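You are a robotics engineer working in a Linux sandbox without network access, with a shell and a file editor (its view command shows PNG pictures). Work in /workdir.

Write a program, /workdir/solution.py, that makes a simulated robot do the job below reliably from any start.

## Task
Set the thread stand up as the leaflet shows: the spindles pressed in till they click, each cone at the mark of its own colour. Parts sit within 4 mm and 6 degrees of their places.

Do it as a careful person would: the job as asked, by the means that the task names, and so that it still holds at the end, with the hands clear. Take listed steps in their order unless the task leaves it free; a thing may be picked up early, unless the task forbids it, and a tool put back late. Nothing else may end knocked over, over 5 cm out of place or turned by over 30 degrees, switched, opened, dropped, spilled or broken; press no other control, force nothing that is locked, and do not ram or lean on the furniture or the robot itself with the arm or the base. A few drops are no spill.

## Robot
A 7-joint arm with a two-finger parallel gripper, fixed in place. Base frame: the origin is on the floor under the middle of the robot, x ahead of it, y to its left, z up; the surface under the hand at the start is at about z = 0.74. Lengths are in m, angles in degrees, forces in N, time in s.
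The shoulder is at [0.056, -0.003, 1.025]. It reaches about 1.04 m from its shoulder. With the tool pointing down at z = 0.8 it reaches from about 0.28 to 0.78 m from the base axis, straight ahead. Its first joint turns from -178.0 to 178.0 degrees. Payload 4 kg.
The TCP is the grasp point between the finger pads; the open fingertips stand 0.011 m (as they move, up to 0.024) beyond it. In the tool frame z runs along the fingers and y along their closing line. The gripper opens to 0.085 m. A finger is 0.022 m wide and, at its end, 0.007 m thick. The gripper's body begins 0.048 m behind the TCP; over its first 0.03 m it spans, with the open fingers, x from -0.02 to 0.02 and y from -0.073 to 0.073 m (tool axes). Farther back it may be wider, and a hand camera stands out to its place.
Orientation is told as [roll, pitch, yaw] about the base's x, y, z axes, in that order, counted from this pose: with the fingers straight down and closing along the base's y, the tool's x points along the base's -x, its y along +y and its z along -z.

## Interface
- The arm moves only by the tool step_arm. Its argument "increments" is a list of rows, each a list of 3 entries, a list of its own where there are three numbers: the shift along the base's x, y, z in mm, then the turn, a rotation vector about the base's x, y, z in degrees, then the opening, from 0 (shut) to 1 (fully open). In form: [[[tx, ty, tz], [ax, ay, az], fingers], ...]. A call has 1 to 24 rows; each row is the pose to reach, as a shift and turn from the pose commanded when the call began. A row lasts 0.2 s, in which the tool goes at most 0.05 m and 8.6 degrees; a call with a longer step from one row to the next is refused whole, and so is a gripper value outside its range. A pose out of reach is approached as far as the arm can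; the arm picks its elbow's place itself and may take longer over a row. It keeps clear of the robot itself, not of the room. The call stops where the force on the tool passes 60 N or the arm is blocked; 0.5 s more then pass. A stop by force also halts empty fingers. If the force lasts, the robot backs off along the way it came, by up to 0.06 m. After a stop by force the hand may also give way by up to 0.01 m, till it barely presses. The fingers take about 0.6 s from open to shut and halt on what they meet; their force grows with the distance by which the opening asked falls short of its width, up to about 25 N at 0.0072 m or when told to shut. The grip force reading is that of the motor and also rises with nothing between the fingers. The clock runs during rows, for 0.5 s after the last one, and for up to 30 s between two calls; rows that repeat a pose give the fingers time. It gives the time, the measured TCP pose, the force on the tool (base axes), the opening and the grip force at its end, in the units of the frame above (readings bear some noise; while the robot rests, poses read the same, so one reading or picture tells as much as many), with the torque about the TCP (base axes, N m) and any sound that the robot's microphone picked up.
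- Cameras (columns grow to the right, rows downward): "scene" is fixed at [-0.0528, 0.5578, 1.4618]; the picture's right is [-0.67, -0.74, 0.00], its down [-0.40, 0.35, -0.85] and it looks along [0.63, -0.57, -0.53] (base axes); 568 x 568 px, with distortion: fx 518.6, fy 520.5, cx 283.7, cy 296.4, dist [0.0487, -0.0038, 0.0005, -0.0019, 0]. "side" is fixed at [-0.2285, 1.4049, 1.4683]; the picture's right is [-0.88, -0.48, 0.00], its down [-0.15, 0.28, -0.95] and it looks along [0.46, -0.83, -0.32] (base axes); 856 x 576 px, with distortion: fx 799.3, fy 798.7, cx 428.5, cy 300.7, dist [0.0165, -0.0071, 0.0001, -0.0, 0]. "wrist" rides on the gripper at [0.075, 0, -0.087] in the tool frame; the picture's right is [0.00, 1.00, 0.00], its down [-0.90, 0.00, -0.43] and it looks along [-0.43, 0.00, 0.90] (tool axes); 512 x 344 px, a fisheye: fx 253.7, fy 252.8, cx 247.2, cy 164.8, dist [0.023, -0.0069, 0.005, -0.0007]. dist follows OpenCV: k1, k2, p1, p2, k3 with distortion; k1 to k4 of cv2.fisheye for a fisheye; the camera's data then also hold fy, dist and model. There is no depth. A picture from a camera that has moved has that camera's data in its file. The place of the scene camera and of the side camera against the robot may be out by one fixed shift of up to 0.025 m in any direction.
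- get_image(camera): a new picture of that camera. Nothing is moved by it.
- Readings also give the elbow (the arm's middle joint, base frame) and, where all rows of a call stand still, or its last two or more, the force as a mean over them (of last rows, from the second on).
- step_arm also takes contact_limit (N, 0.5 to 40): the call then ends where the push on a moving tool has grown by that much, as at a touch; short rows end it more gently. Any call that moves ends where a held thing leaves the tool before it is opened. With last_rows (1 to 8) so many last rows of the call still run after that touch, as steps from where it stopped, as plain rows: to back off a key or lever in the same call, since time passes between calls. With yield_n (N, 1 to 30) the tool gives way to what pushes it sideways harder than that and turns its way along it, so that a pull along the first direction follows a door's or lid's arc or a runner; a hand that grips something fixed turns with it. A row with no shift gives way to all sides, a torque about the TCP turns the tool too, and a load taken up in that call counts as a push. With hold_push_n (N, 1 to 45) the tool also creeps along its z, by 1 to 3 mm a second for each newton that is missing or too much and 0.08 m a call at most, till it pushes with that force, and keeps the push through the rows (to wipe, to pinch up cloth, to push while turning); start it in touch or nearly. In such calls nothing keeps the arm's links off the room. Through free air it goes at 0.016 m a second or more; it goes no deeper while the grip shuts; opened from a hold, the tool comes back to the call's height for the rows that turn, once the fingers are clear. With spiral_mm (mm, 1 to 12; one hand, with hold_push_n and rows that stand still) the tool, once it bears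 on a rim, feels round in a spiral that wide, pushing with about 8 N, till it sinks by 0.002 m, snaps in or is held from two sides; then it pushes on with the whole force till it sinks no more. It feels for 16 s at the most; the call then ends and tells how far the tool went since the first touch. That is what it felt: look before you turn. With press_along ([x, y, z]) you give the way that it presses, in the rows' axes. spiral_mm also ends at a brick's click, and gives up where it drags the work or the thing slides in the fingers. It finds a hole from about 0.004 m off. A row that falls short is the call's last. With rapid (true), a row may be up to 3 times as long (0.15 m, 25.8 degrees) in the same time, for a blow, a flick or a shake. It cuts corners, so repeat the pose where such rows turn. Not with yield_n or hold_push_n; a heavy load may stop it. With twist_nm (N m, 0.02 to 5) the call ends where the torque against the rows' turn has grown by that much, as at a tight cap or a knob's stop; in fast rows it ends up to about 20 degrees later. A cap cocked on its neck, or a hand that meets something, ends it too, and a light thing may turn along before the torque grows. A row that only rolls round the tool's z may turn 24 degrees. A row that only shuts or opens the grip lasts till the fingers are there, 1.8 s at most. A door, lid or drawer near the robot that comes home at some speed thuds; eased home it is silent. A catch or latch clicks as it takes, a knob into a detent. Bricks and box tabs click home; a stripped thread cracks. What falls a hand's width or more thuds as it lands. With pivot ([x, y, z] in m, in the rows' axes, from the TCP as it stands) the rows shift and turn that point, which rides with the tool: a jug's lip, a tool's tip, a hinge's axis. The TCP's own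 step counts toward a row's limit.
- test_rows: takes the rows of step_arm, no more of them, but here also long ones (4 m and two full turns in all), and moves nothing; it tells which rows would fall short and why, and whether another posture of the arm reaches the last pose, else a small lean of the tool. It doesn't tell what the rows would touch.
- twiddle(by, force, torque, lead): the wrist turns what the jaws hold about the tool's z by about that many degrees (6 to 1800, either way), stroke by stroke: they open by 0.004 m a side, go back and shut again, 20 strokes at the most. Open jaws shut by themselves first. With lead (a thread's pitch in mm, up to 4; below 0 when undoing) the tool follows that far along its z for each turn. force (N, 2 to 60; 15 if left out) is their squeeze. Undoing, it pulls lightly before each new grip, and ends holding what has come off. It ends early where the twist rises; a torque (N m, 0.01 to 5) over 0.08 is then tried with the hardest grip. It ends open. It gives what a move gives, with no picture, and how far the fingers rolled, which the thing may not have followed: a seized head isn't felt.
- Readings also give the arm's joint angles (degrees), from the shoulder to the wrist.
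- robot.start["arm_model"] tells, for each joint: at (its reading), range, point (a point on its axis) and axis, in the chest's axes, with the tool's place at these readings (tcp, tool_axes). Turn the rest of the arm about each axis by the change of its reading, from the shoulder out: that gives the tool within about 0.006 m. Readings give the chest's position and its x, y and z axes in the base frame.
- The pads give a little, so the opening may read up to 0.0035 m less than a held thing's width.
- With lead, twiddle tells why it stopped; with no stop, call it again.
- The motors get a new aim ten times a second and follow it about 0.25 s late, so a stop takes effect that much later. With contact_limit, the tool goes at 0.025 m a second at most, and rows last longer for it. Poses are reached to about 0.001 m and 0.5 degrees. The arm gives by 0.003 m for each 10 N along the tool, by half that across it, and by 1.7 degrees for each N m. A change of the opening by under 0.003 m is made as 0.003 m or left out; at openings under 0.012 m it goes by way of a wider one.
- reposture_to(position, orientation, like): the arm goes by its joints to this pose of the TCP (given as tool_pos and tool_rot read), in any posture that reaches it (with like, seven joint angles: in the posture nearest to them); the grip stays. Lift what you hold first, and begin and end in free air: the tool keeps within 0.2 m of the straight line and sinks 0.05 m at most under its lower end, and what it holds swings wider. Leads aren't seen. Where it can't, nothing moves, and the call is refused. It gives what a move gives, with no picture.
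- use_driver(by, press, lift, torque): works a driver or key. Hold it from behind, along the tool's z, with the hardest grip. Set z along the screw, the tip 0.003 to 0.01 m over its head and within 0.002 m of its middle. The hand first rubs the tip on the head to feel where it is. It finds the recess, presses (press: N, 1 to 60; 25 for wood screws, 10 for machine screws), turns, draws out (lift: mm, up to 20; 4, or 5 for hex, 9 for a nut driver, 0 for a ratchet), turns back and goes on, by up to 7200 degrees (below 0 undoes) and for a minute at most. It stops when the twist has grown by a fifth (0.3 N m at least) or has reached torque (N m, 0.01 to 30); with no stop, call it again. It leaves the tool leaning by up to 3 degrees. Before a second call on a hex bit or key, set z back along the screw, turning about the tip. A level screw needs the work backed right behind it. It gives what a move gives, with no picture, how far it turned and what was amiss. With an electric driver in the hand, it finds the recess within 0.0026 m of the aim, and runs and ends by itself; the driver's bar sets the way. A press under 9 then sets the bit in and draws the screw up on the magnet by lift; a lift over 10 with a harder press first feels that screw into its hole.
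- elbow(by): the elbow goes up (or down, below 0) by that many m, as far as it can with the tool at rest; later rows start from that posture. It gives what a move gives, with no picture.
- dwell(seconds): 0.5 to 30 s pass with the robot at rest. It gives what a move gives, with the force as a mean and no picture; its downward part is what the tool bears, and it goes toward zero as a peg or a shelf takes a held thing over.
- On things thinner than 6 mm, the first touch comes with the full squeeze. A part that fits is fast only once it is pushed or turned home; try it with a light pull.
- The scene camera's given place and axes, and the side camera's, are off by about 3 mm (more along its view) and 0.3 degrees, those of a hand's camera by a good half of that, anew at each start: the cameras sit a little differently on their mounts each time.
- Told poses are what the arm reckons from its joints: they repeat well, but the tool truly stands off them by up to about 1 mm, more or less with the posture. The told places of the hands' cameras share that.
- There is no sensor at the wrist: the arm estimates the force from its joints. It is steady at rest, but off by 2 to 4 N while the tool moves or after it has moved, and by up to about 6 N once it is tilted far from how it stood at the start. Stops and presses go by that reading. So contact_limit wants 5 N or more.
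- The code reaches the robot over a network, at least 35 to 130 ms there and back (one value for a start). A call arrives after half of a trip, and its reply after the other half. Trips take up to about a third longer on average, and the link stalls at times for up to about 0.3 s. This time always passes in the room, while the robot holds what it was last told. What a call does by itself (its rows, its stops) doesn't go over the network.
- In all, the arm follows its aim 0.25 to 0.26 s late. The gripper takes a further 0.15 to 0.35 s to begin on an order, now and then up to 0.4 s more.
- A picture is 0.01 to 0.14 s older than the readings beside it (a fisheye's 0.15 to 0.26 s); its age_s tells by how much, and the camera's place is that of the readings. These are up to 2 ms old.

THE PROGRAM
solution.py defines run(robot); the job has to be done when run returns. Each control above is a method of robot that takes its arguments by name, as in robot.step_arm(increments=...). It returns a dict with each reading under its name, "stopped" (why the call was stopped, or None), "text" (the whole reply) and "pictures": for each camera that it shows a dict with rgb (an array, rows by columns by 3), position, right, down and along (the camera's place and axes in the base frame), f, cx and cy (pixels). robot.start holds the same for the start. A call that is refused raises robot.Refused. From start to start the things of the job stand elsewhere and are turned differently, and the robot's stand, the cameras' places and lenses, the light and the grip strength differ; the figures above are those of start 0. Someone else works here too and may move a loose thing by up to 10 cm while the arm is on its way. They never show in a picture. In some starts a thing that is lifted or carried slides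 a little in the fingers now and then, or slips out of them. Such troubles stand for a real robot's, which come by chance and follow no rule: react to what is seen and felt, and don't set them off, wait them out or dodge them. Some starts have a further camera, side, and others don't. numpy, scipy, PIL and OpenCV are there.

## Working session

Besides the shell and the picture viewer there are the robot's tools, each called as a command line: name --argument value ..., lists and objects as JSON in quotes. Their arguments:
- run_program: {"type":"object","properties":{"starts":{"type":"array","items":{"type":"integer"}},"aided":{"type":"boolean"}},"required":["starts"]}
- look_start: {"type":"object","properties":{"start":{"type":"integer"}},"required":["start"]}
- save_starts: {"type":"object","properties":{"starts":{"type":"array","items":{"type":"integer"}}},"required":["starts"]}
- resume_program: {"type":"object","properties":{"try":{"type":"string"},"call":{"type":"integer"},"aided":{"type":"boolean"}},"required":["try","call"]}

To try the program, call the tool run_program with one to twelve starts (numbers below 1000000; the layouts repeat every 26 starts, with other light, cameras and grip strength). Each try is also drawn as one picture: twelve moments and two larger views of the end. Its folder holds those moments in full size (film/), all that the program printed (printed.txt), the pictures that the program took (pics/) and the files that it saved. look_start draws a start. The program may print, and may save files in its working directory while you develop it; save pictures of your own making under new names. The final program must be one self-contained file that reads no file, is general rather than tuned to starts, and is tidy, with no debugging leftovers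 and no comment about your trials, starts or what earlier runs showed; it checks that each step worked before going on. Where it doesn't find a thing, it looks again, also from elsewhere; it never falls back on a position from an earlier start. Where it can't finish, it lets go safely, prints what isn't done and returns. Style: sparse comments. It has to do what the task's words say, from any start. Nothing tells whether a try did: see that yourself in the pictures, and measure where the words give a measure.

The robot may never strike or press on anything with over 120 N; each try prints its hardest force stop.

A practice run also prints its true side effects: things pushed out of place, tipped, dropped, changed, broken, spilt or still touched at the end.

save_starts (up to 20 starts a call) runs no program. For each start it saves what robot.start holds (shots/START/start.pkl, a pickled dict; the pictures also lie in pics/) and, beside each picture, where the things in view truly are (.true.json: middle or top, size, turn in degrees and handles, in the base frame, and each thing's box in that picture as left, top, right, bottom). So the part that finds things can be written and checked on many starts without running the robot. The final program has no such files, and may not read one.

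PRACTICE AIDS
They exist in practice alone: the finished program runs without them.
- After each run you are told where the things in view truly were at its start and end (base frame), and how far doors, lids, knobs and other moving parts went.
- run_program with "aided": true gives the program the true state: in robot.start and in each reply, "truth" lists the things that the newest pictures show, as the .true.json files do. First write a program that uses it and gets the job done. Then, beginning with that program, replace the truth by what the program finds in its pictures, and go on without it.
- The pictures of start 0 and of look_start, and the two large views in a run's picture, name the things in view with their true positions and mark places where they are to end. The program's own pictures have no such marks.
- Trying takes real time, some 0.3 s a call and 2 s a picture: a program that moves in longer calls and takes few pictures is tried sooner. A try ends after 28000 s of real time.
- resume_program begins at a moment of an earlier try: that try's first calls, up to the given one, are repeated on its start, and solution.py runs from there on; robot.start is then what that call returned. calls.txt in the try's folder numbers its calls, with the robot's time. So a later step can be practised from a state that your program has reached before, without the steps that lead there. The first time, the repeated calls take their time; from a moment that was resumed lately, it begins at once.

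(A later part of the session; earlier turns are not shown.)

```bash
cd /workdir && cat src/90_job.py
```

```text
HOVER = 0.025


class Job:
    def __init__(self, robot):
        self.bench = Bench()
        self.hand = Hand(robot, self.bench)
        self.arm, self.hitches, self.misses = self.hand.arm, (Setback, robot.Refused), 0

    def lost(self):
        return [part for part in self.bench.parts if not part.pose and part is not self.hand.part]

    def look_from(self, tools):
        return [self.hand.look() for tool in tools if self.hand.go(tool)]

    def survey(self, radius):
        """Pictures of the whole table from above."""
        if not self.bench.base and self.arm.tool.p[2] < TABLE + 0.32:
            self.arm.move(self.arm.aim.at_height(TABLE + 0.34))
        bearings = sorted((-62, -42, -22, 0, 20, 40), reverse=azimuth(self.arm.tool.p) > -10)
        return self.look_from([Pose(SHOULDER + rot_z(b) @ [radius, 0, 0], tool_rotation(b + 15, 12)).at_height(TABLE + 0.33)
                               for b in bearings])

    def look_over(self, place):
        """Nearer pictures of one patch of the table."""
        point, views = np.array([*place[:2], TABLE]), []
        distances = (0.34,) if any(part.kind == "mast" for part in self.lost()) else (0.21, 0.27, 0.34)
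        for aside, lean in ((-0.06, 15), (0, 0), (0.06, 15)):
            spot = point + rot_z(azimuth(point)) @ [0, aside, 0]
            tools = (aimed_at(spot, azimuth(point) + 20, lean + more, d) for d in distances for more in (0, 15, 30))
            if any(self.hand.go(tool) for tool in tools):
                views.append(self.hand.look())
        return views

    def find_stand(self):
        """Finds the stand, wherever it is now, and gives the pictures taken for that."""
        views, bench = [], self.bench
        for radius in (0.46, 0.36, 0.54):
            views += self.survey(radius)
            if views and not bench.base:
                self.arm.lens.whiten(views)
            if bench.base and bench.track_base(views, self.hand.load()):
                return views
            base = find_base(views, self.hand.load())
            if base and not bench.base:
                bench.unpack(base, views)
            if base:
                bench.move_base(base)
                return views
        raise Missing("the stand is nowhere to be seen")

    def calibrate(self, views):
        """Finds the camera's true seat on the hand from how the stand looks in these views."""
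        fit = Fit(BASE, self.bench.base, views, (0.004, 0.004, 0.0005), (0.1, 0.1, 1), lens=self.arm.lens, rounds=4)
        self.bench.move_base(fit.pose.levelled())
        for view in views:
            view.refresh()

    def get_bearings(self):
        bench = self.bench
        self.arm.fingers(FULL_GAP)
        views = self.find_stand()
        self.calibrate(views)
        bench.leaflet = find_leaflet(bench.base, views)
        bench.detect(views, self.lost(), fallen=False)
        hole = bench.base @ (PLATE * UP)
        stances = (20, 0, 0.16), (20, 35, 0.1), (20, 0, 0.08), (95, 10, 0.08), (170, -25, 0.09), (170, 0, 0.15)
        near = self.look_from([aimed_at(hole, azimuth(hole) + turned, lean, distance) for turned, lean, distance in stances])
        self.calibrate(views + near)
        for part in bench.parts:
            part.pose = None
        bench.detect(views + near[:1], self.lost())
        for part in self.lost():
            with contextlib.suppress(Setback):
                self.search(part)
        bench.note_racks()

    def search(self, part):
        """Looks for a lost part or its like: where it was last, then over the whole table, then patch by patch."""
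        if part.pose:
            return
        self.arm.fingers(FULL_GAP)
        patches = [np.array([x, y]) for y in np.arange(-0.55 - 0.1 * (self.misses % 2), 0.5, 0.2) for x in (0.42, 0.68)]
        if part.hint is None:
            part.hint = next((other.middle for other in self.bench.parts if other.kind == part.kind and other.pose), None)
        if part.hint is not None:
            patches = [part.hint, None] + sorted(patches, key=lambda patch: norm(patch - part.hint[:2]))
        for place in patches + [None]:
            views = self.find_stand() if place is None else self.look_over(place)
            self.bench.detect(views, self.lost())
            if part.pose:
                return
            if place is not None and place is part.hint:
                self.bench.voids.append((part.name, place))
        self.misses += 1
        raise Missing(f"the {part.name} is nowhere to be seen")

    def plan_grasp(self, part, seat, rise):
        """A grasp that leads straight to the seat or, failing that, to a spot where the part can be taken anew."""
        bench, things = self.bench, self.bench.things(but=part)
        grasp = (choose_grasp(part, rise, things, lambda held: placement(part, held, bench.home(seat), stroke(seat) + HOVER, things)[0])
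                 or choose_grasp(part, rise, things, lambda held: parking(part, held, bench.base, things)[0]))
        if not grasp:
            bench.forget(part)
            raise Setback(f"the {part.name} cannot be gripped where it is")
        return grasp

    def sight(self, part, grasp, views, shift, tilt):
        """Measures a part again; gives the grasp moved along with it."""
        before = part.pose
        fit = self.bench.track(part, before, views, shift, tilt)
        unseen = not part.pose or (fit.by_view[-1] < 0.08 and fit.lengths[-1] > 60)
        if unseen or (part.rod and self.bench.taken(part.shape, part.pose, but=part)):
            part.pose = None
            self.bench.voids.append((part.name, part.hint))
            raise Setback(f"the {part.name} is not where it was seen")
        return grasp._replace(pose=part.pose @ before.inverse() @ grasp.pose)

    def pick(self, part, seat):
        hand, arm = self.hand, self.arm
        arm.fingers(GRIPS[part.kind].opening)
        rise = self.bench.entry(seat).p[2] + HOVER - part.pose.p[2] if self.bench.in_line(part, seat) else 0
        for _ in range(4):
            planned = self.plan_grasp(part, seat, rise)
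            tool = planned.pose @ planned.held.inverse()
            lift = headroom(part.shape, planned.pose, tool, rise) * UP
            views = hand.peek(tool.shifted(lift))
            if not hand.go_above(tool, lift[2]):
                part.shunned.append(tool)
                self.bench.forget(part)
                raise Setback(f"there is no way to the {part.name}")
            views.append(hand.look())
            grasp = self.sight(part, planned, views, 0.004, 3 if part.pose.tilt < 10 else 6)
            change = planned.pose.inverse() @ grasp.pose
            if norm(change @ part.shape.middle - part.shape.middle) < 0.006 and norm(rotvec(change.R)) < 0.1:
                break
        tool = grasp.pose @ grasp.held.inverse()
        hand.move(tool.shifted(lift))
        part.shunned.append(tool)
        lying = part.pose.tilt > 45
        hand.lower(tool.p[2] - 0.004 * (lying and part.rod), 8)
        if arm.tool.p[2] - tool.p[2] > (0.009 if lying else 0.004):
            raise Setback(f"the way down to the {part.name} is blocked")
        if arm.stopped and lying:
            hand.move(arm.aim.shifted(0.002 * UP))
        grasp = self.sight(part, grasp, views + [hand.look()], 0.0015, 1.5)
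        tool = grasp.pose @ grasp.held.inverse()
        amiss = (tool.p - arm.tool.p) * (1, 1, part.kind == "pad")
        if norm(amiss) > 0.0012:
            hand.move(arm.aim.shifted(amiss))
        hand.take(part, grasp)
        hand.lift(lift[2])
        part.shunned.pop()

    def park(self):
        """Sets the carried part down on the bare table."""
        hand = self.hand
        _, tool = parking(hand.part, hand.held, self.bench.base, self.bench.things())
        if not hand.go_above(tool, 0.04):
            raise Setback(f"there is no way to set the {hand.part.name} down")
        hand.look()
        hand.lower(tool.p[2] - 0.003)
        hand.release()

    def insert(self, seat):
        """Brings the carried part over its seat and lowers it in; False if it needs a new grip for that."""
        hand, arm, bench, depth = self.hand, self.arm, self.bench, stroke(seat)

        def tool(height):
            return tool_for(hand.held, bench.entry(seat).shifted(height * UP), spin)

        for _ in range(5):
            _, way = placement(hand.part, hand.held, bench.home(seat), depth + HOVER, bench.things())
            if not way:
                return False
            (spin, drop), views = way, []
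            if not hand.go_above(tool(drop - depth), HOVER + depth - drop):
                raise Setback(f"there is no way to the place of the {bench.describe(seat)}")
            for height in (0.006, 0.004):
                views.append(hand.look())
                if not bench.track_base(views, hand.load()):
                    self.find_stand()
                    break
                if norm(rotvec(tool(0).R @ arm.tool.R.T)) > 0.12:
                    break
                hand.move(tool(height), step=0.01)
            else:
                top, bottom = tool(0).p[2], tool(drop - depth).p[2]
                if self.thread(top, bottom) if seat.kind == "pad" else self.sink(seat, bottom):
                    return True
                hand.move(arm.aim.at_height(tool(HOVER).p[2]), step=0.015)
        raise Setback(f"the {bench.describe(seat)} does not go in")

    def thread(self, top, bottom):
        """Works a pad onto its spindle; one that bears on the tip tilts in the fingers, away from where it has to go."""
        hand, arm = self.hand, self.arm
        pad = arm.tool @ hand.held
        for depth in (0.003, 0.005, 0.008, 0.013):
            aside = -0.0008 * unit(pad.axis * (1, 1, 0)) * (pad.tilt > 6 and depth < 0.01)
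            hand.move(arm.aim.shifted(aside).at_height(top - depth), step=0.002)
            hand.look()
            pad = arm.tool @ hand.held
            if pad.tilt > 22:
                return False
        if pad.p[2] > self.bench.base.p[2] + LEVELS["pad"].entry - 0.007:
            return False
        hand.lower(bottom, 10)
        return True

    def sink(self, seat, height):
        """Lowers a part from the mouth of its seat, feeling for the way in if it bears on the rim."""
        hand, arm = self.hand, self.arm
        arm.clicked = False
        if seat.kind == "mast":
            return self.peck(height)
        if hand.lower(height - 0.002) > 0.007:
            arm.feel_down(10, 4)
            if hand.lower(height - 0.002) > 0.007 and not arm.clicked:
                return False
        if seat.kind == "spindle" and not arm.clicked:
            arm.move(arm.aim.shifted(-0.008 * UP), contact_limit=20)
        return True

    def peck(self, height):
        """Tries the mast at spots around its aim, as dragging it over the rim would only swing it in the fingers."""
        hand, mouth = self.hand, self.arm.aim
        for spot in [mouth] + [mouth.shifted(rot_z(toward) @ [0.002, 0, 0]) for toward in (0, 180, 90, 270)]:
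            if spot is not mouth:
                hand.move(self.arm.aim.at_height(mouth.p[2]))
                hand.move(spot)
            if hand.lower(height - 0.003) < 0.014:
                return True
        return False

    def measure(self, part, seat):
        """Looks how a part that was let go sits in its seat; twice if need be, as it may still be sliding down."""
        bench, left = self.bench, part.pose
        if part.kind == "spindle" and self.arm.clicked:
            part.pose = bench.home(seat)
            return
        for _ in range(2):
            views = [self.hand.look()] + self.hand.peek(self.arm.aim)
            bench.track_base(views)
            bench.track(part, Pose(bench.home(seat).p, align(left.axis, UP) @ left.R), views, 0.002, 2)
            if not part.pose:
                bench.track(part, left, views, 0.008, 8)
            if bench.seated(part, seat):
                return

    def mount(self, part, seat):
        hand, arm, bench = self.hand, self.arm, self.bench
        arm.clicked = False
        if not bench.seated(part, seat):
            self.pick(part, seat)
            if not self.insert(seat):
                self.park()
                return
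            hand.release(stroke(seat) + HOVER)
            self.measure(part, seat)
        if bench.in_line(part, seat):
            top = part.pose @ (part.shape.height * UP)
            if part.kind == "spindle" and not arm.clicked:
                hand.press(top, (20, 32, 45))
                self.measure(part, seat)
                if not arm.clicked and part.tries < 3:
                    raise Setback(f"the {bench.describe(seat)} did not click")
            elif part.kind == "guide" and not bench.seated(part, seat):
                hand.press(top, (12,))
                self.measure(part, seat)
        if not bench.seated(part, seat):
            raise Setback(f"the {bench.describe(seat)} does not sit right")
        bench.mounted[seat] = part

    def open_seats(self):
        return [seat for seat in SEATS if seat not in self.bench.mounted]

    def urgency(self, part, seat):
        """First what is in its seat or has fallen on the stand, then what gave least trouble, the nearest part to the farthest seat."""
        bench = self.bench
        return (not bench.in_line(part, seat), part.tries - 3 * bench.on_stand(part.middle),
                round(norm(part.pose.p - bench.base.p), 3), -norm(part.pose.p - bench.home(seat).p))

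    def mount_next(self, kind):
        bench = self.bench
        if self.hand.part:
            self.park()
        for part in self.lost():
            if part.kind == kind:
                self.search(part)
        pairs = [(part, seat) for seat in self.open_seats() if seat.kind == kind for part in bench.suited(seat)]
        part, seat = min(pairs, key=lambda pair: self.urgency(*pair))
        part.tries += 1
        self.mount(part, seat)

    def inspect(self):
        """Looks at the finished stand from the front, and reopens the seats whose parts are not in them."""
        bench = self.bench
        self.arm.fingers(FULL_GAP)
        spots = [bench.base @ [0, y, 0.15] for y in (-0.06, 0.06, 0)]
        views = self.look_from([aimed_at(spot, azimuth(spot) + 15, 35, 0.24) for spot in spots])
        bench.track_base(views)
        for seat in SEATS:
            if views and seat.kind in ("cone", "guide"):
                part = bench.mounted[seat]
                bench.track(part, part.pose, views, 0.002, 2)
                if not bench.seated(part, seat):
                    bench.reopen(seat)
        if Seat("guide", None) not in bench.mounted:
            bench.reopen(Seat("mast", None))

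    def assemble(self):
        """Takes the leaflet's steps in order, trying each again after a setback."""
        self.get_bearings()
        spare = collections.Counter({kind: 14 for kind in LEVELS})
        while self.open_seats():
            kind = self.open_seats()[0].kind
            spare[kind] -= 1
            try:
                self.mount_next(kind)
            except self.hitches as hitch:
                spare[kind] -= 6 * isinstance(hitch, Missing)
                if spare[kind] <= 0:
                    raise
                print(f"Trying again: {hitch}.")
                self.hand.withdraw()
            if not self.open_seats():
                self.inspect()
            if spare[kind] < 0:
                return

    def let_go(self):
        """Sets down what is still carried and takes the hand clear."""
        with contextlib.suppress(*self.hitches):
            self.hand.withdraw()
            if self.hand.part:
                self.park()
        if self.hand.part:
            self.hand.lower(TABLE + 0.02)
            self.hand.release()
        self.hand.withdraw()


def run(robot):
    job = Job(robot)
    try:
        job.assemble()
    except job.hitches as hitch:
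        print(f"Giving up: {hitch}.")
    job.let_go()
    undone = [job.bench.describe(seat) for seat in job.open_seats()]
    print("Not done: " + ", ".join(undone) + "." if undone else "The thread stand is set up.")
```

```bash
cd /workdir && cat src/85_hand.py src/80_bench.py
```

```text
def aimed_at(point, yaw, lean, distance):
    R = tool_rotation(yaw, lean)
    return Pose(point - distance * R[:, 2], R)


class Hand:
    """The arm with what it carries, moving clear of the things on the bench."""

    def __init__(self, robot, bench):
        self.arm, self.bench = Arm(robot), bench
        self.part = self.held = self.gripped = self.pivot = self.grip_gap = None

    def balls(self):
        balls = hand_balls(round(self.arm.gap, 3))
        return np.vstack([balls, skin_balls(self.part.shape, self.held, 0.003)]) if self.part else balls

    def room(self, tool):
        return clearance(self.balls(), [tool], self.bench.things())

    def load(self):
        return [(self.part.shape, self.arm.tool @ self.held)] if self.part else []

    def persist(self, move):
        """Makes a move; if it is stopped for a lost grip that turns out to hold, goes on."""
        for _ in range(4):
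            if move():
                return True
            if not self.part or "left the tool" not in self.arm.stopped:
                break
            self.arm.move(self.arm.aim)
            self.look()
        return False

    def move(self, goal, **options):
        return self.persist(lambda: self.arm.move(goal, **options))

    def lower(self, height, force=6):
        """Goes straight down until something is felt; tells how far short it ended."""
        for _ in range(2):
            self.move(self.arm.aim.at_height(height), contact_limit=force)
            if self.arm.tool.p[2] - height < 0.0045:
                break
        return self.arm.tool.p[2] - height

    def go(self, goal, joints=None):
        """Takes a clear way to a pose in free air; tells whether it got there."""
        arm = self.arm
        joints = posture([goal], arm.joints)[1] if joints is None else joints
        if joints is None or self.room(goal) < 0.003:
            return False
        path = route(arm.aim, arm.joints, goal, joints, self.balls(), self.bench.things())
        return path is not None and all(self.leg(*stop) for stop in path)

    def go_above(self, tool, height):
        """Goes to a height over a pose, in a posture from which the hand can come straight down."""
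        above = tool.shifted(height * UP)
        return self.go(above, posture([above, tool], self.arm.joints)[1])

    def leg(self, goal, joints):
        """One stretch of a way, straight in the joints; a long one is taken in halves."""
        arm = self.arm
        span = np.abs(joints - arm.joints).max()
        if span < 20 and norm(goal.p - arm.aim.p) < 0.09:
            return self.move(goal, step=0.025)
        if span < 70 and self.persist(lambda: arm.swing(goal, joints)):
            return True
        if span < 70 and arm.stopped:
            return False
        if span < 12:
            return self.move(goal, step=0.025)
        halfway = (arm.joints + joints) / 2
        return self.leg(tool_at(halfway), halfway) and self.leg(goal, joints)

    def look(self):
        """Takes a picture, and checks in it how a carried part sits in the fingers."""
        view = self.arm.look()
        if self.part and not self.see_load(view):
            part, self.part = self.part, None
            part.hint = (self.arm.tool @ self.held) @ part.shape.middle
            self.arm.fingers(GRIPS[part.kind].opening)
            raise Setback(f"the {part.name} slipped from the fingers")
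        return view

    def see_load(self, view):
        """Measures how the carried part has slid or swung; False if it is no longer between the fingers."""
        if self.arm.gap < 0.004:
            return False
        shape, swing = {"pad": (PINCHED_PAD, 2.5), "mast": (HELD_MAST, 1.5)}.get(self.part.kind, (self.part.shape, 2.5))
        closing, last = view.tool.R @ EY, view.tool @ self.held
        between = view.tool @ [(x, 0, fingertip(view.gap) - z) for x in (-0.009, 0, 0.009) for z in np.arange(0, 0.036, 0.003)]

        def fit_from(held, doubt):
            pose = view.tool @ held
            axes = np.column_stack([np.cross(closing, pose.axis), closing, pose.axis])
            fit = Fit(shape, pose, [view], (0.0008 * doubt, 0.0004, 0.004 * doubt), (0.4, swing * doubt, 0.01), axes, view.tool @ self.pivot)
            fit.support *= shape.distance(fit.pose.inverse() @ between).min() < 0.002
            return fit

        fit = fit_from(self.gripped, 1)
        slid = [self.gripped @ Pose(by * UP) for by in ((0, -0.015, -0.03, 0.015) if self.part.rod else (0,))]
        if fit.support < 0.3:
            swung = [Pose(self.pivot, rot_y(a)) @ held.shifted(-self.pivot) for held in slid for a in range(-60, 61, 15)]
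            others, margin = [fit_from(held, 3) for held in swung + [self.held]], 0.1
        else:
            others, margin = [fit] + [fit_from(held, 1) for held in slid[1:]], 0.05
        other = max(others, key=lambda fit: fit.support - 0.003 * angle(fit.pose.axis, last.axis))
        if other.support > max(0.2, fit.support + margin):
            fit, self.gripped = other, view.tool.inverse() @ other.pose
        if fit.support > 0.15:
            self.held = view.tool.inverse() @ fit.pose
        return fit.support > 0.15 or (self.part.kind != "pad" and abs(self.arm.gap - self.grip_gap) < 0.003)

    def peek(self, tool):
        """A picture from beside a tool pose, to give depth to the one taken from the pose itself."""
        side, back = tool.R @ EY, -rot_z(azimuth(tool.p)) @ EX
        for (z, x), way in itertools.product(((0.025, 0), (0, 0), (0.025, 0.04)), (1, -1)):
            goal = tool.shifted(way * 0.04 * side + z * UP + x * back)
            if self.room(goal) > 0.012 and self.go(goal):
                return [self.look()]
        return []

    def pinch(self, width):
        """Gives felt a light squeeze, to just this width."""
        for _ in range(3):
            self.arm.fingers(width + 0.008)
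            self.arm.fingers(width)
            if abs(self.arm.gap - width) < 0.0012:
                return

    def take(self, part, grasp):
        """Shuts the fingers on a part that stands between them."""
        grip, point = GRIPS[part.kind], grasp.height * UP
        if part.kind == "pad":
            self.pinch(grip.width)
        else:
            self.arm.fingers(0)
        if not 0.7 * grip.width < self.arm.gap < 1.3 * grip.width:
            self.arm.fingers(grip.opening)
            raise Setback(f"the fingers missed the {part.name}")
        seen = self.arm.tool.inverse() @ (grasp.pose @ point)
        self.held = self.gripped = grasp.held.shifted((seen - grasp.held @ point) * (1, 0, 1))
        self.part, self.pivot, self.grip_gap, part.pose = part, self.held @ point, self.arm.gap, None

    def lift(self, height):
        """Raises what was just taken; on the stand gently, so that a part that is fast does not take the stand along."""
        start, name = self.arm.aim, self.part.name
        if not self.bench.on_stand((start @ self.held).p):
            self.move(start.shifted(height * UP), step=0.015)
        elif not self.move(start.shifted(height * UP), contact_limit=8):
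            self.move(start)
            self.release()
            raise Setback(f"the {name} does not come free")
        self.look()

    def release(self, rise=0.0):
        """Lets go and draws straight up."""
        part, self.part = self.part, None
        part.pose = self.arm.tool @ self.held
        self.arm.fingers(GRIPS[part.kind].opening)
        self.arm.move(self.arm.aim.shifted(headroom(part.shape, part.pose, self.arm.tool, rise) * UP), step=0.02)

    def withdraw(self):
        """Draws straight up into free air."""
        if self.arm.tool.p[2] < TABLE + 0.32:
            goals = [self.arm.aim.shifted(rise * UP) for rise in (0.04, 0.07, 0.11)]
            self.arm.move(next((goal for goal in goals if self.room(goal) > 0.015), goals[-1]), step=0.02)

    def press(self, point, forces):
        """Presses straight down on a point with the shut fingertips, with one force after the other till it clicks."""
        arm = self.arm
        tools = [aimed_at(point, azimuth(point) + turned, 0, fingertip(0) + 0.03) for turned in (25, 70, 115, -25)]
        tool = min(tools, key=lambda tool: posture([tool, tool.shifted(-0.04 * UP)], arm.joints)[0])
        if not self.go(tool):
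            raise Setback("there is no way to press from above")
        arm.fingers(0)
        self.lower(tool.p[2] - 0.032)
        for force in forces:
            if not arm.clicked:
                arm.move(arm.aim, rest=8, hold_push_n=force)
        arm.move(tool.shifted(0.01 * UP))
        arm.fingers(0.04)


Seat = collections.namedtuple("Seat", "kind slot")
# heights of a part's foot over the table where it enters its seat and where it is home, and how far it may stand proud
Levels = collections.namedtuple("Levels", "entry home proud")
LEVELS = {"spindle": Levels(PLATE, 0.006, 0.004), "pad": Levels(0.1, PLATE, 0.015), "holder": Levels(0.1, 0.026, 0.004),
          "cone": Levels(0.1, 0.026, 0.004), "mast": Levels(SOCKET_TOP, PLATE, 0.004), "guide": Levels(0.27, 0.252, 0.005)}
SEATS = [Seat(kind, slot) for kind in LEVELS for slot in ((None,) if kind in ("mast", "guide") else range(3))]


def stroke(seat):
    return LEVELS[seat.kind].entry - LEVELS[seat.kind].home


class Bench:
    """What is known about the things on the table."""

    def __init__(self):
        self.base = self.leaflet = self.colours = None
        self.parts, self.racks, self.voids, self.mounted = [], [], [], {}

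    def unpack(self, base, views):
        self.base, self.colours = base, mark_colours(base, views)
        self.parts = ([Part("cone", cone_shape(colour), colour) for colour in COLOURS]
                      + [Part(kind, shape) for kind, shape in (("holder", HOLDER), ("pad", PAD)) for _ in SLOTS]
                      + [Part("guide", guide_shape(self.colours)), Part("mast", MAST)]
                      + [Part("spindle", SPINDLE) for _ in SLOTS])

    def things(self, but=None):
        """What the hand has to keep clear of; the fingertips may come nearer to the stand's plate than to the rest."""
        known = [(part.shape, part.pose) for part in self.parts if part is not but]
        known += [(BASE, self.base and self.base.shifted(-0.0025 * UP)), (LEAFLET, self.leaflet)]
        return [(shape, pose) for shape, pose in known + self.racks if pose]

    def screens(self, point, but=None, reach=0.13):
        """The parts that may hide something at this point."""
        return [(part.shape, part.pose) for part in self.parts
                if part.pose and part is not but and norm((part.middle - point)[:2]) < reach]

    def suited(self, seat):
        """The loose parts that belong in a seat."""
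        return [part for part in self.parts if part.kind == seat.kind and part not in self.mounted.values()
                and (not part.colour or part.colour == self.colours[seat.slot])]

    def describe(self, seat):
        place = f" at the {self.colours[seat.slot]} mark" if self.colours and seat.slot is not None else ""
        return seat.kind + place

    def entry(self, seat):
        """The pose of a part that is about to enter its seat."""
        spot = (SOCKET_X, 0) if seat.slot is None else (0, SLOTS[seat.slot])
        return self.base @ Pose([*spot, LEVELS[seat.kind].entry])

    def home(self, seat):
        return self.entry(seat).shifted(-stroke(seat) * UP)

    def in_line(self, part, seat):
        """Whether a part stands upright in or over its seat; the guide's weight leans the mast a little."""
        if not part.pose or part.pose.tilt > (22 if part.kind == "pad" else 10):
            return False
        if part.kind == "guide" and abs(wrap(part.pose.yaw - self.base.yaw)) > 10:
            return False
        return norm((part.pose.p - self.home(seat).p)[:2]) < {"guide": 0.011, "mast": 0.008}.get(part.kind, 0.004)

    def seated(self, part, seat):
        return self.in_line(part, seat) and part.pose.p[2] - self.home(seat).p[2] < LEVELS[seat.kind].proud

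    def move_base(self, pose):
        change, self.base = pose @ self.base.inverse(), pose
        for part in self.mounted.values():
            part.pose = change @ part.pose

    def track_base(self, views, screens=()):
        """Measures the stand again; False if the views show that it is not where it was."""
        screens = self.screens(self.base.p, reach=0.2) + list(screens)
        for doubt, enough in ((1, 0.25), (4, 0.35)):
            fit = Fit(BASE, self.base, views, (0.002 * doubt, 0.002 * doubt, 0.0003), (0.05, 0.05, 0.5 * doubt), screens=screens)
            if fit.lengths.max() < 250:
                return True
            if fit.support > enough:
                self.move_base(fit.pose.levelled())
                return True
        return False

    def track(self, part, guess, views, shift, tilt):
        """Measures a part near a guess, and forgets its place if it is not there."""
        fit = refit(part, guess, views, shift, tilt, self.screens(guess.p, but=part))
        sunk = max(0, TABLE - (fit.pose @ part.shape.skin)[:, 2].min())
        part.pose = fit.pose.shifted(sunk * UP) if (fit.proof if len(views) > 1 else fit.support) > 0.2 else None
        part.hint = guess @ part.shape.middle
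        return fit

    def taken(self, shape, pose, but=None):
        """Whether a thing of this shape and pose would lie within a known one or under the leaflet."""
        points = pose @ shape.skin
        behind, along, _ = self.leaflet.inverse() @ (pose @ shape.middle)
        if behind > -0.003 and abs(along) < 0.22:
            return True
        inside = np.zeros(len(points), bool)
        for other, place in self.things(but):
            if norm(place @ other.middle - pose @ shape.middle) < other.size + shape.size and other not in RACKS.values():
                inside |= other.distance(place.inverse() @ points) < (-0.001 if other is BASE else 0.004)
        return inside.mean() > 0.4

    def detect(self, views, lost, fallen=True):
        """Looks through the views for these parts, first as they usually stand, then fallen."""
        for thorough, name in itertools.product({False, fallen}, dict.fromkeys(part.name for part in lost)):
            alike = [part for part in lost if part.name == name and not part.pose]
            if not alike:
                continue
            # a rod is easily seen in the edges of another one or of a cone
            known = [(part.shape, part.pose) for part in self.parts if part.pose and (part.rod or part.colour)]
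            shown = [view.beside(known) for view in views] if alike[0].rod else views
            tries = [(self.lifted(alike[0].shape, pose), *doubt) for pose, *doubt in guesses(alike[0], shown, thorough)]
            tries += [guess for seat in SEATS if seat.kind == alike[0].kind for guess in self.perches(seat, thorough)]
            fits = [self.try_guess(alike[0], shown, *guess) for guess in tries]
            for fit in sorted(filter(None, fits), key=lambda fit: -fit.proof):
                if alike and self.credible(alike[0], fit, 0.25 if thorough and not alike[0].colour else 0.2):
                    alike.pop().pose = fit.pose

    def perches(self, seat, thorough):
        """Guesses at a part that is in its seat or, if thorough, stuck on its way in."""
        if not thorough:
            return [(self.home(seat), 0.003, 2)]
        stances = [(share, np.eye(3)) for share in (0.3, 0.65, 1)]
        if seat.kind == "pad":
            stances += [(0.95, rot_z(toward) @ rot_y(30)) for toward in range(0, 360, 60)]
        return [(self.home(seat) @ Pose(share * stroke(seat) * UP, R), (0.003, 0.003, 0.012), 6) for share, R in stances]

    def credible(self, part, fit, least):
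        """Whether a fit shows a real part; where a nearer look has found nothing, it takes more to believe it."""
        middle = fit.pose @ part.shape.middle
        doubts = sum(name == part.name and norm(place - middle) < 0.02 for name, place in self.voids)
        floor = (fit.pose @ part.shape.skin)[:, 2].min() - TABLE
        highest = 0.28 if part.kind == "guide" else 0.11
        return fit.proof > least + 0.1 * doubts and -0.006 < floor < highest and not self.taken(part.shape, fit.pose)

    def forget(self, part):
        """Marks a part as having to be looked for, first where it was thought to be."""
        part.hint, part.pose = part.middle, None

    def on_stand(self, point):
        x, y, _ = self.base.inverse() @ point
        return BASE.distance(np.array([x, y, PLATE / 2])) < 0

    def reopen(self, seat):
        part = self.mounted.pop(seat)
        part.hint, part.pose = self.home(seat) @ part.shape.middle, None

    def lifted(self, shape, pose):
        """Raises a guess that was made for the table where the stand's plate lies under it."""
        return pose.shifted((PLATE - 0.003) * UP) if self.on_stand(pose @ shape.middle) else pose

    def try_guess(self, part, views, guess, shift, tilt):
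        middle = guess @ part.shape.middle
        if self.taken(part.shape, guess):
            return None
        near = sorted((view for view in views if view.sees(middle)[0]), key=lambda view: view.pixel_size(middle))[:4]
        return refit(part, guess, near, shift, tilt, self.screens(middle)) if len(near) > 1 else None

    def note_racks(self):
        """Spindles and mast that stand at the outset do so in racks."""
        for kind, rack in RACKS.items():
            poses = [part.pose for part in self.parts if part.kind == kind and part.pose and part.pose.tilt < 5]
            for pose in poses:
                row = max((other.p - pose.p for other in poses), key=norm)
                self.racks.append((rack, Pose(pose.p, rot_z(heading(row) + 90 if row.any() else pose.yaw))))
```

```bash
cd /workdir && cat src/60_arm.py src/70_planning.py src/75_choices.py
```

```text
SHOULDER = np.array([0.06, 0.0, 1.025])
UPPER_ARM, FOREARM, WRIST = 0.4208, 0.3143, 0.3095
JOINT_LIMITS = np.array([170, 120, 165, 138, 160, 110, 166])
FULL_GAP = 0.085


class Setback(Exception):
    """A step did not work out, but may be tried again."""


class Missing(Setback):
    """A search of the whole table was in vain."""


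def azimuth(p):
    return heading(p - SHOULDER)


def forearm_at(joints):
    upper = rot_z(joints[0]) @ rot_y(joints[1])
    return Pose(SHOULDER + UPPER_ARM * upper[:, 2], upper @ rot_z(-joints[2]) @ rot_y(joints[3]))


def tool_at(joints):
    hand = rot_z(-joints[4]) @ rot_y(joints[5]) @ rot_z(180 - joints[6])
    return forearm_at(joints) @ Pose(FOREARM * UP + WRIST * hand[:, 2], hand)


def joints_for(tool, swivel, flip):
    """Joint angles for a tool pose with the elbow swung aside by swivel degrees, or None."""
    wrist = tool.p - WRIST * tool.axis - SHOULDER
    span = norm(wrist)
    if not 0.26 < span < UPPER_ARM + FOREARM - 0.016:
        return None
    ahead = wrist / span
    aside = rot_z(heading(ahead)) @ EY
    out = np.cos(np.radians(swivel)) * np.cross(ahead, aside) + np.sin(np.radians(swivel)) * aside
    cosine = (UPPER_ARM ** 2 + span ** 2 - FOREARM ** 2) / (2 * UPPER_ARM * span)
    upper = cosine * ahead + np.sqrt(1 - cosine ** 2) * out
    joints, frame = [], np.eye(3)
    for link, way, sign in ((upper, 1, 1), (wrist - UPPER_ARM * upper, -1, 1), (tool.axis, -1, flip)):
        local = frame.T @ link
        around, bend = heading(sign * local), sign * angle(local, UP)
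        joints += [way * around, bend]
        frame = frame @ rot_z(around) @ rot_y(bend)
    joints = np.array(joints + [-heading(frame.T @ -tool.R[:, 0])])
    return joints if (np.abs(joints) < JOINT_LIMITS).all() else None


def posture(tools, near=None):
    """The easiest posture for the first pose from which the others can be reached in a line: its strain and joints."""
    best = (np.inf, None)
    for flip, swivel in itertools.product((1, -1), (0, -15, 15, -30, 30, -50, 50)):
        strain = abs(swivel) / 30 + (flip < 0) / 2
        if strain > best[0]:
            continue
        chain = [joints_for(tool, swivel, flip) for tool in tools]
        if any(joints is None or np.abs(joints - chain[0]).max() > 70 for joints in chain[:1] + chain):
            continue
        strain += sum(max(0, 20 - abs(joints[5])) / 10 for joints in chain)
        if near is not None:
            strain += np.abs(chain[0] - near).max() / 100
        best = min(best, (strain, chain[0]), key=lambda option: option[0])
    return best


class Arm:
    """The robot's controls, in terms of tool poses."""

    def __init__(self, robot):
        self.robot, self.lens, self.clicked = robot, Lens(), False
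        self.note(robot.start)
        self.aim, self.opening = self.tool, self.gap

    def note(self, reply, goal=None):
        R = Rotation.from_euler("xyz", reply["tool_rot"], degrees=True).as_matrix()
        self.tool = Pose(reply["tool_pos"], R @ TOOL_DOWN)
        self.gap, self.joints = reply["finger_gap"], np.array(reply["joint angles"])
        self.stopped = reply.get("stopped") or ""
        self.clicked |= any(word in str(reply.get("heard")) for word in ("snap", "click"))
        miss = np.inf if goal is None or self.stopped else norm(goal.p - self.tool.p) + 0.1 * norm(rotvec(goal.R @ self.tool.R.T))
        self.aim = goal if miss < 0.0018 else self.tool
        return miss < 0.006

    def move(self, goal, opening=None, step=0.04, rest=1, **options):
        """Goes in a straight line; tells whether the tool got there."""
        self.opening = self.opening if opening is None else opening
        shift, spin = 1000 * (goal.p - self.aim.p), np.degrees(rotvec(goal.R @ self.aim.R.T))
        count = int(np.clip(np.ceil(max(norm(shift) / 1000 / step, norm(spin) / 8)), 1, 24 - rest))
        shares = [min(1, (i + 1) / count) for i in range(count + rest)]
        rows = [[(s * shift).tolist(), (s * spin).tolist(), float(min(1, self.opening / FULL_GAP))] for s in shares]
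        return self.note(self.robot.step_arm(increments=rows, **options), goal)

    def fingers(self, opening):
        self.move(self.aim, opening)

    def feel_down(self, force, radius):
        """Presses down and searches in a spiral for a way in."""
        self.move(self.aim, rest=2, hold_push_n=force, spiral_mm=radius, press_along=[0, 0, -1])
        self.aim = self.tool

    def swing(self, goal, joints):
        """Goes by the joints; tells whether the tool got there."""
        angles = Rotation.from_matrix(goal.R @ TOOL_DOWN).as_euler("xyz", degrees=True)
        try:
            reply = self.robot.reposture_to(position=goal.p.tolist(), orientation=angles.tolist(), like=joints.tolist())
        except self.robot.Refused:
            self.stopped = ""
            return False
        return self.note(reply, goal)

    def look(self):
        return View(self.robot.get_image(camera="wrist")["pictures"]["wrist"], self.lens, self.tool, self.gap)


@functools.lru_cache
def hand_balls(gap):
    """Balls that cover the hand, as rows of centre and radius in the tool frame."""
    pieces = finger_boxes(gap)
    tips, links = (np.vstack([filled(corners) for corners in some]) for some in (pieces[:2], pieces[2:]))
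    balls = [(*p, 0) for p in np.vstack(pieces[:2] + [thinned(tips, 0.009)])]
    balls += [(*p, 0.005 * ramp(fingertip(gap) - p[2], 0.02, 0.05)) for p in thinned(links, 0.012)]
    balls += [(0, y, -0.07, 0.023) for y in (-0.03, 0, 0.03)]
    balls += [(0, 0, z, 0.05) for z in np.arange(-0.105, -0.34, -0.03)]
    balls += [(0.08, 0, -0.1, 0.03), (0.05, 0, -0.12, 0.02), (-0.05, 0, -0.11, 0.03)]
    return np.array(balls + [(0.058, y, -0.165, 0.028) for y in (-0.03, 0, 0.03)])


def skin_balls(shape, pose=Pose([0, 0, 0]), radius=0.0):
    return np.column_stack([pose @ shape.skin, np.full(len(shape.skin), radius)])


FOREARM_BALLS = np.array([(0, 0, z, 0.05) for z in np.linspace(0.1, FOREARM, 6)])


def clearance(balls, tools, things):
    """The least room between the things and the balls, carried through these tool poses."""
    points, radii = np.vstack([tool @ balls[:, :3] for tool in tools]), np.tile(balls[:, 3], len(tools))
    room = 0.05
    for shape, pose in things:
        near = np.linalg.norm(points - pose @ shape.middle, axis=1) - radii < shape.size + room
        if near.any():
            room = min(room, (shape.distance(pose.inverse() @ points[near]) - radii[near]).min())
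    return room


def lowest(balls, tools):
    return min(((tool @ balls[:, :3])[:, 2] - balls[:, 3]).min() for tool in tools)


def farthest(balls, tools):
    return max((np.linalg.norm((tool @ balls[:, :3])[:, :2], axis=1) + balls[:, 3]).max() for tool in tools)


def stance_cost(tool, lift, gap, things):
    """How awkward it is for the hand to come straight down to this pose; infinite where it cannot."""
    strain, joints = posture([tool, tool.shifted(lift * UP)])
    balls = hand_balls(gap)
    if strain == np.inf or lowest(balls[balls[:, 2] < -0.03], [tool]) < TABLE + 0.02:
        return np.inf
    room = min(clearance(balls, [tool.shifted(z * UP) for z in np.linspace(0, lift, 5)], things),
               clearance(FOREARM_BALLS, [forearm_at(joints)], things) - 0.015)
    return np.inf if room < 0.003 else strain + 300 * max(0, 0.018 - room)


def bearing_cost(tool):
    """The hand works best with its camera on the robot's side."""
    return abs(wrap(heading(tool.R @ EY) - 90 - azimuth(tool.p) - 25)) / 60


def cheapest(options, extra):
    """Of (cost, option) pairs, the one whose cost with extra(option) is least, as such a pair."""
    best = (np.inf, None)
    for cost, option in sorted(options, key=lambda pair: pair[0]):
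        if cost >= best[0]:
            break
        best = min(best, (cost + extra(option), option), key=lambda pair: pair[0])
    return best


# heights: where on its axis a part is gripped; bite: how far the fingertips pass that point; lean: of the hand to that axis
Grip = collections.namedtuple("Grip", "heights bite width opening lean")
GRIPS = {"spindle": Grip((0.08, 0.068, 0.052, 0.036), 0.022, 0.009, 0.03, 15),
         "pad": Grip((0.003,), 0.007, 0.0465, 0.066, 20),
         "holder": Grip((0.028,), 0.012, 0.028, 0.048, 15),
         "cone": Grip((0.07, 0.082), 0.014, 0.045, 0.066, 15),
         "mast": Grip((0.23, 0.165), 0.022, 0.012, 0.036, 20),
         "guide": Grip((0.015,), 0.008, 0.024, 0.044, 15)}
Grasp = collections.namedtuple("Grasp", "pose held height lean")


def grasps(part):
    """The ways to take a part between the fingers, each with its cost."""
    grip, shape = GRIPS[part.kind], part.shape
    poses = [part.pose]
    if part.kind in ("mast", "pad"):
        poses.append(part.pose @ Pose([0, 0, shape.height], rot_y(180)))
    rolls = {"guide": (0,), "mast": (0, 90, 180, 270)}.get(part.kind, range(0, 360, 10))
    foot = (part.pose @ shape.skin)[:, 2].min()
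    floors = [foot + 0.001]
    if part.kind == "pad":
        # the fingertips have to go right down beside a pad; on a peg it has room for them below it
        perched = foot > TABLE + 0.0105 and not -0.0025 < foot - TABLE - PLATE < 0.01
        floors = [foot] + [foot - 0.008] * int(perched)
    for pose, roll, floor in itertools.product(poses, rolls, floors):
        if part.round and pose.tilt > 20:
            pose = Pose(pose.p, rot_z(heading(pose.axis)) @ rot_y(pose.tilt))
        pose = pose @ Pose([0, 0, 0], rot_z(roll))
        for (rank, height), lean in itertools.product(enumerate(grip.heights), range(-175, 180, 5)):
            R = pose.R @ tool_rotation(0, lean)
            if -R[2, 2] < 0.6 or (part.kind == "guide" and not 0 <= lean <= 45):
                continue
            point = pose @ [0, 0, height]
            dip = 0.011 * abs(R[2, 0]) + (grip.width / 2 + 0.007) * abs(R[2, 1])
            bite = min(grip.bite, (point[2] - floor - dip) / -R[2, 2])
            if bite + 0.011 * abs(R[2, 0]) < 0.0015 or (part.kind == "pad" and bite < 0.002):
                continue
            tool = Pose(point - (fingertip(grip.width) - bite) * R[:, 2], R)
            cost = abs(abs(lean) - grip.lean) / 15 + 2 * (lean < 0) + 3 * abs(R[2, 1]) + 150 * (grip.bite - bite)
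            sideways = pose.tilt > 45
            cost += abs(rank - (sideways and part.kind != "cone")) + bearing_cost(tool) * (0.3 if sideways else 1)
            cost += 20 * max(0, 0.8 + R[2, 2]) * sideways
            yield cost, Grasp(pose, tool.inverse() @ pose, height, lean)


def route(start, joints, goal, goal_joints, balls, things):
    """Poses with their joints by which the arm can swing to the goal, clear of all things, over the table and fairly low."""
    room = min(0.02, clearance(balls, [start, goal], things) - 0.002)
    floor = min(TABLE + 0.05, lowest(balls, [start, goal]) - 0.003)
    bound = max(0.92, farthest(balls, [start, goal]) + 0.01)

    def aside(tool, height, radius):
        out = (tool.p - SHOULDER) * (1, 1, 0)
        return tool.at_height(max(tool.p[2], height)).shifted(-unit(out) * max(0, norm(out) - radius))

    def clear(a, qa, b, qb):
        errors = a.p - tool_at(qa).p, b.p - tool_at(qb).p
        shares = np.linspace(0, 1, int(max(norm(b.p - a.p) / 0.012, np.abs(qb - qa).max() / 4)) + 3)
        tools = [tool_at(qa + s * (qb - qa)).shifted((1 - s) * errors[0] + s * errors[1]) for s in shares]
        return (lowest(balls, tools) > floor and farthest(balls, tools) < bound and clearance(balls, tools, things) > room
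                and clearance(FOREARM_BALLS, [forearm_at(qa + s * (qb - qa)) for s in shares], things) > 0.015)

    low = min(start.p[2], goal.p[2])
    for rise, radius in sorted(itertools.product((0, 0.04, 0.08, 0.13, 0.19, 0.26, 0.34), (1, 0.52, 0.42)),
                               key=lambda way: way[0] + (0.06 if way[1] < 1 else 0) + (0.03 if way[1] < 0.5 else 0)):
        path = [(start, joints)]
        for end, inward in ((start, 1), (start, radius), (goal, radius), (goal, 1)):
            stop = aside(end, low + rise, inward)
            if min(norm(stop.p - path[-1][0].p), norm(stop.p - goal.p)) > 0.01:
                _, q = posture([stop], joints if end is start else goal_joints)
                path += [(stop, q)] if q is not None else []
        path.append((goal, goal_joints))
        if all(clear(*a, *b) for a, b in zip(path, path[1:])):
            return path[1:]
    return None


def headroom(shape, pose, tool, least=0.0):
    """How far the hand has to rise for its fingertips to be above a part."""
    return max(0.05, least, (pose @ shape.skin)[:, 2].max() - (tool @ [0, 0, fingertip(0)])[2] + 0.018)


def tool_for(held, pose, spin):
    return pose @ Pose([0, 0, 0], rot_z(spin)) @ held.inverse()


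def placement(part, held, pose, rise, things):
    """The easiest way to bring a held part down to a pose: its cost, the turn about the part's axis and the drop left."""
    spins = {"guide": (0,), "mast": (0, 90, 180, 270)}.get(part.kind, range(0, 360, 10))
    drops = (0.002, 0.005, 0.008, 0.012, 0.018, 0.026) if part.kind == "pad" else (0,)
    # the camera must not see a pad edge-on
    most_lean = 42 if part.kind == "pad" else 66
    gap, options = GRIPS[part.kind].opening, []
    for spin, drop in itertools.product(spins, drops):
        tool = tool_for(held, pose.shifted(drop * UP), spin)
        lean = angle(tool.axis, -UP)
        if lean < most_lean and lowest(hand_balls(gap), [tool]) > TABLE:
            options.append((bearing_cost(tool) + max(0, lean - 35) / 15 + 300 * drop + 3 * abs(tool.R[2, 1]), (spin, drop)))

    def extra(option):
        tool = tool_for(held, pose.shifted(option[1] * UP), option[0])
        return stance_cost(tool, headroom(part.shape, pose, tool, rise), gap, things)

    return cheapest(options, extra)


def parking(part, held, base, things):
    """The best way to set a part down on the bare table for a new grip: its cost and the tool's pose."""
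    stances = [(0, 0, 0)] if part.kind in ("pad", "holder", "cone", "guide") else []
    if part.kind not in ("pad", "guide"):
        tilt = 96 if part.kind in ("holder", "cone") else 90
        stances += [(cost, tilt, way * toward) for cost, toward in ((2, 90), (3, 120), (3, 60)) for way in (1, -1)]
    spots, options = [base @ [x, y, 0] for x in (-0.14, -0.21) for y in (0, -0.07, 0.07)], []
    for (cost, tilt, toward), spot in itertools.product(stances, spots):
        pose = resting(part.shape, spot, tilt, azimuth(spot) + toward, TABLE)
        if clearance(skin_balls(part.shape), [pose], things) > 0.03:
            options.append((cost + 4 * norm(spot - spots[0]), pose))
    cost, pose = cheapest(options, lambda pose: placement(part, held, pose, 0, things)[0])
    if pose:
        spin, drop = placement(part, held, pose, 0, things)[1]
        return cost, tool_for(held, pose.shifted(drop * UP), spin)
    balls = np.vstack([hand_balls(GRIPS[part.kind].opening), skin_balls(part.shape, held)])
    tools = [Pose(spot, tool_rotation(azimuth(spot) + 20, 10)) for spot in spots]
    tools = [tool.shifted((TABLE - lowest(balls, [tool])) * UP) for tool in tools]
    return 20, max(tools, key=lambda tool: clearance(balls, [tool], things))


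def choose_grasp(part, rise, things, onward):
    """The best grasp, given what the rest will cost with the part held so; None if there is none."""
    gap, known = GRIPS[part.kind].opening, {}

    def extra(grasp):
        tool = grasp.pose @ grasp.held.inverse()
        key = grasp.height, grasp.lean, round(grasp.held.p[2] / 0.003)
        if known.get(key) == np.inf:
            return np.inf
        lift = headroom(part.shape, grasp.pose, tool, rise)
        cost = stance_cost(tool, lift, gap, things)
        way_down = [tool.shifted(z * UP) for z in np.linspace(0, lift, 5)]
        if cost == np.inf or clearance(hand_balls(gap), way_down, [(part.shape, grasp.pose)]) < 0.003:
            return np.inf
        if key not in known:
            known[key] = onward(grasp.held)
        return cost + known[key] + 2 * sum(norm(rotvec(tool.R @ other.R.T)) < 0.3 for other in part.shunned)

    return cheapest(grasps(part), extra)[1]
```

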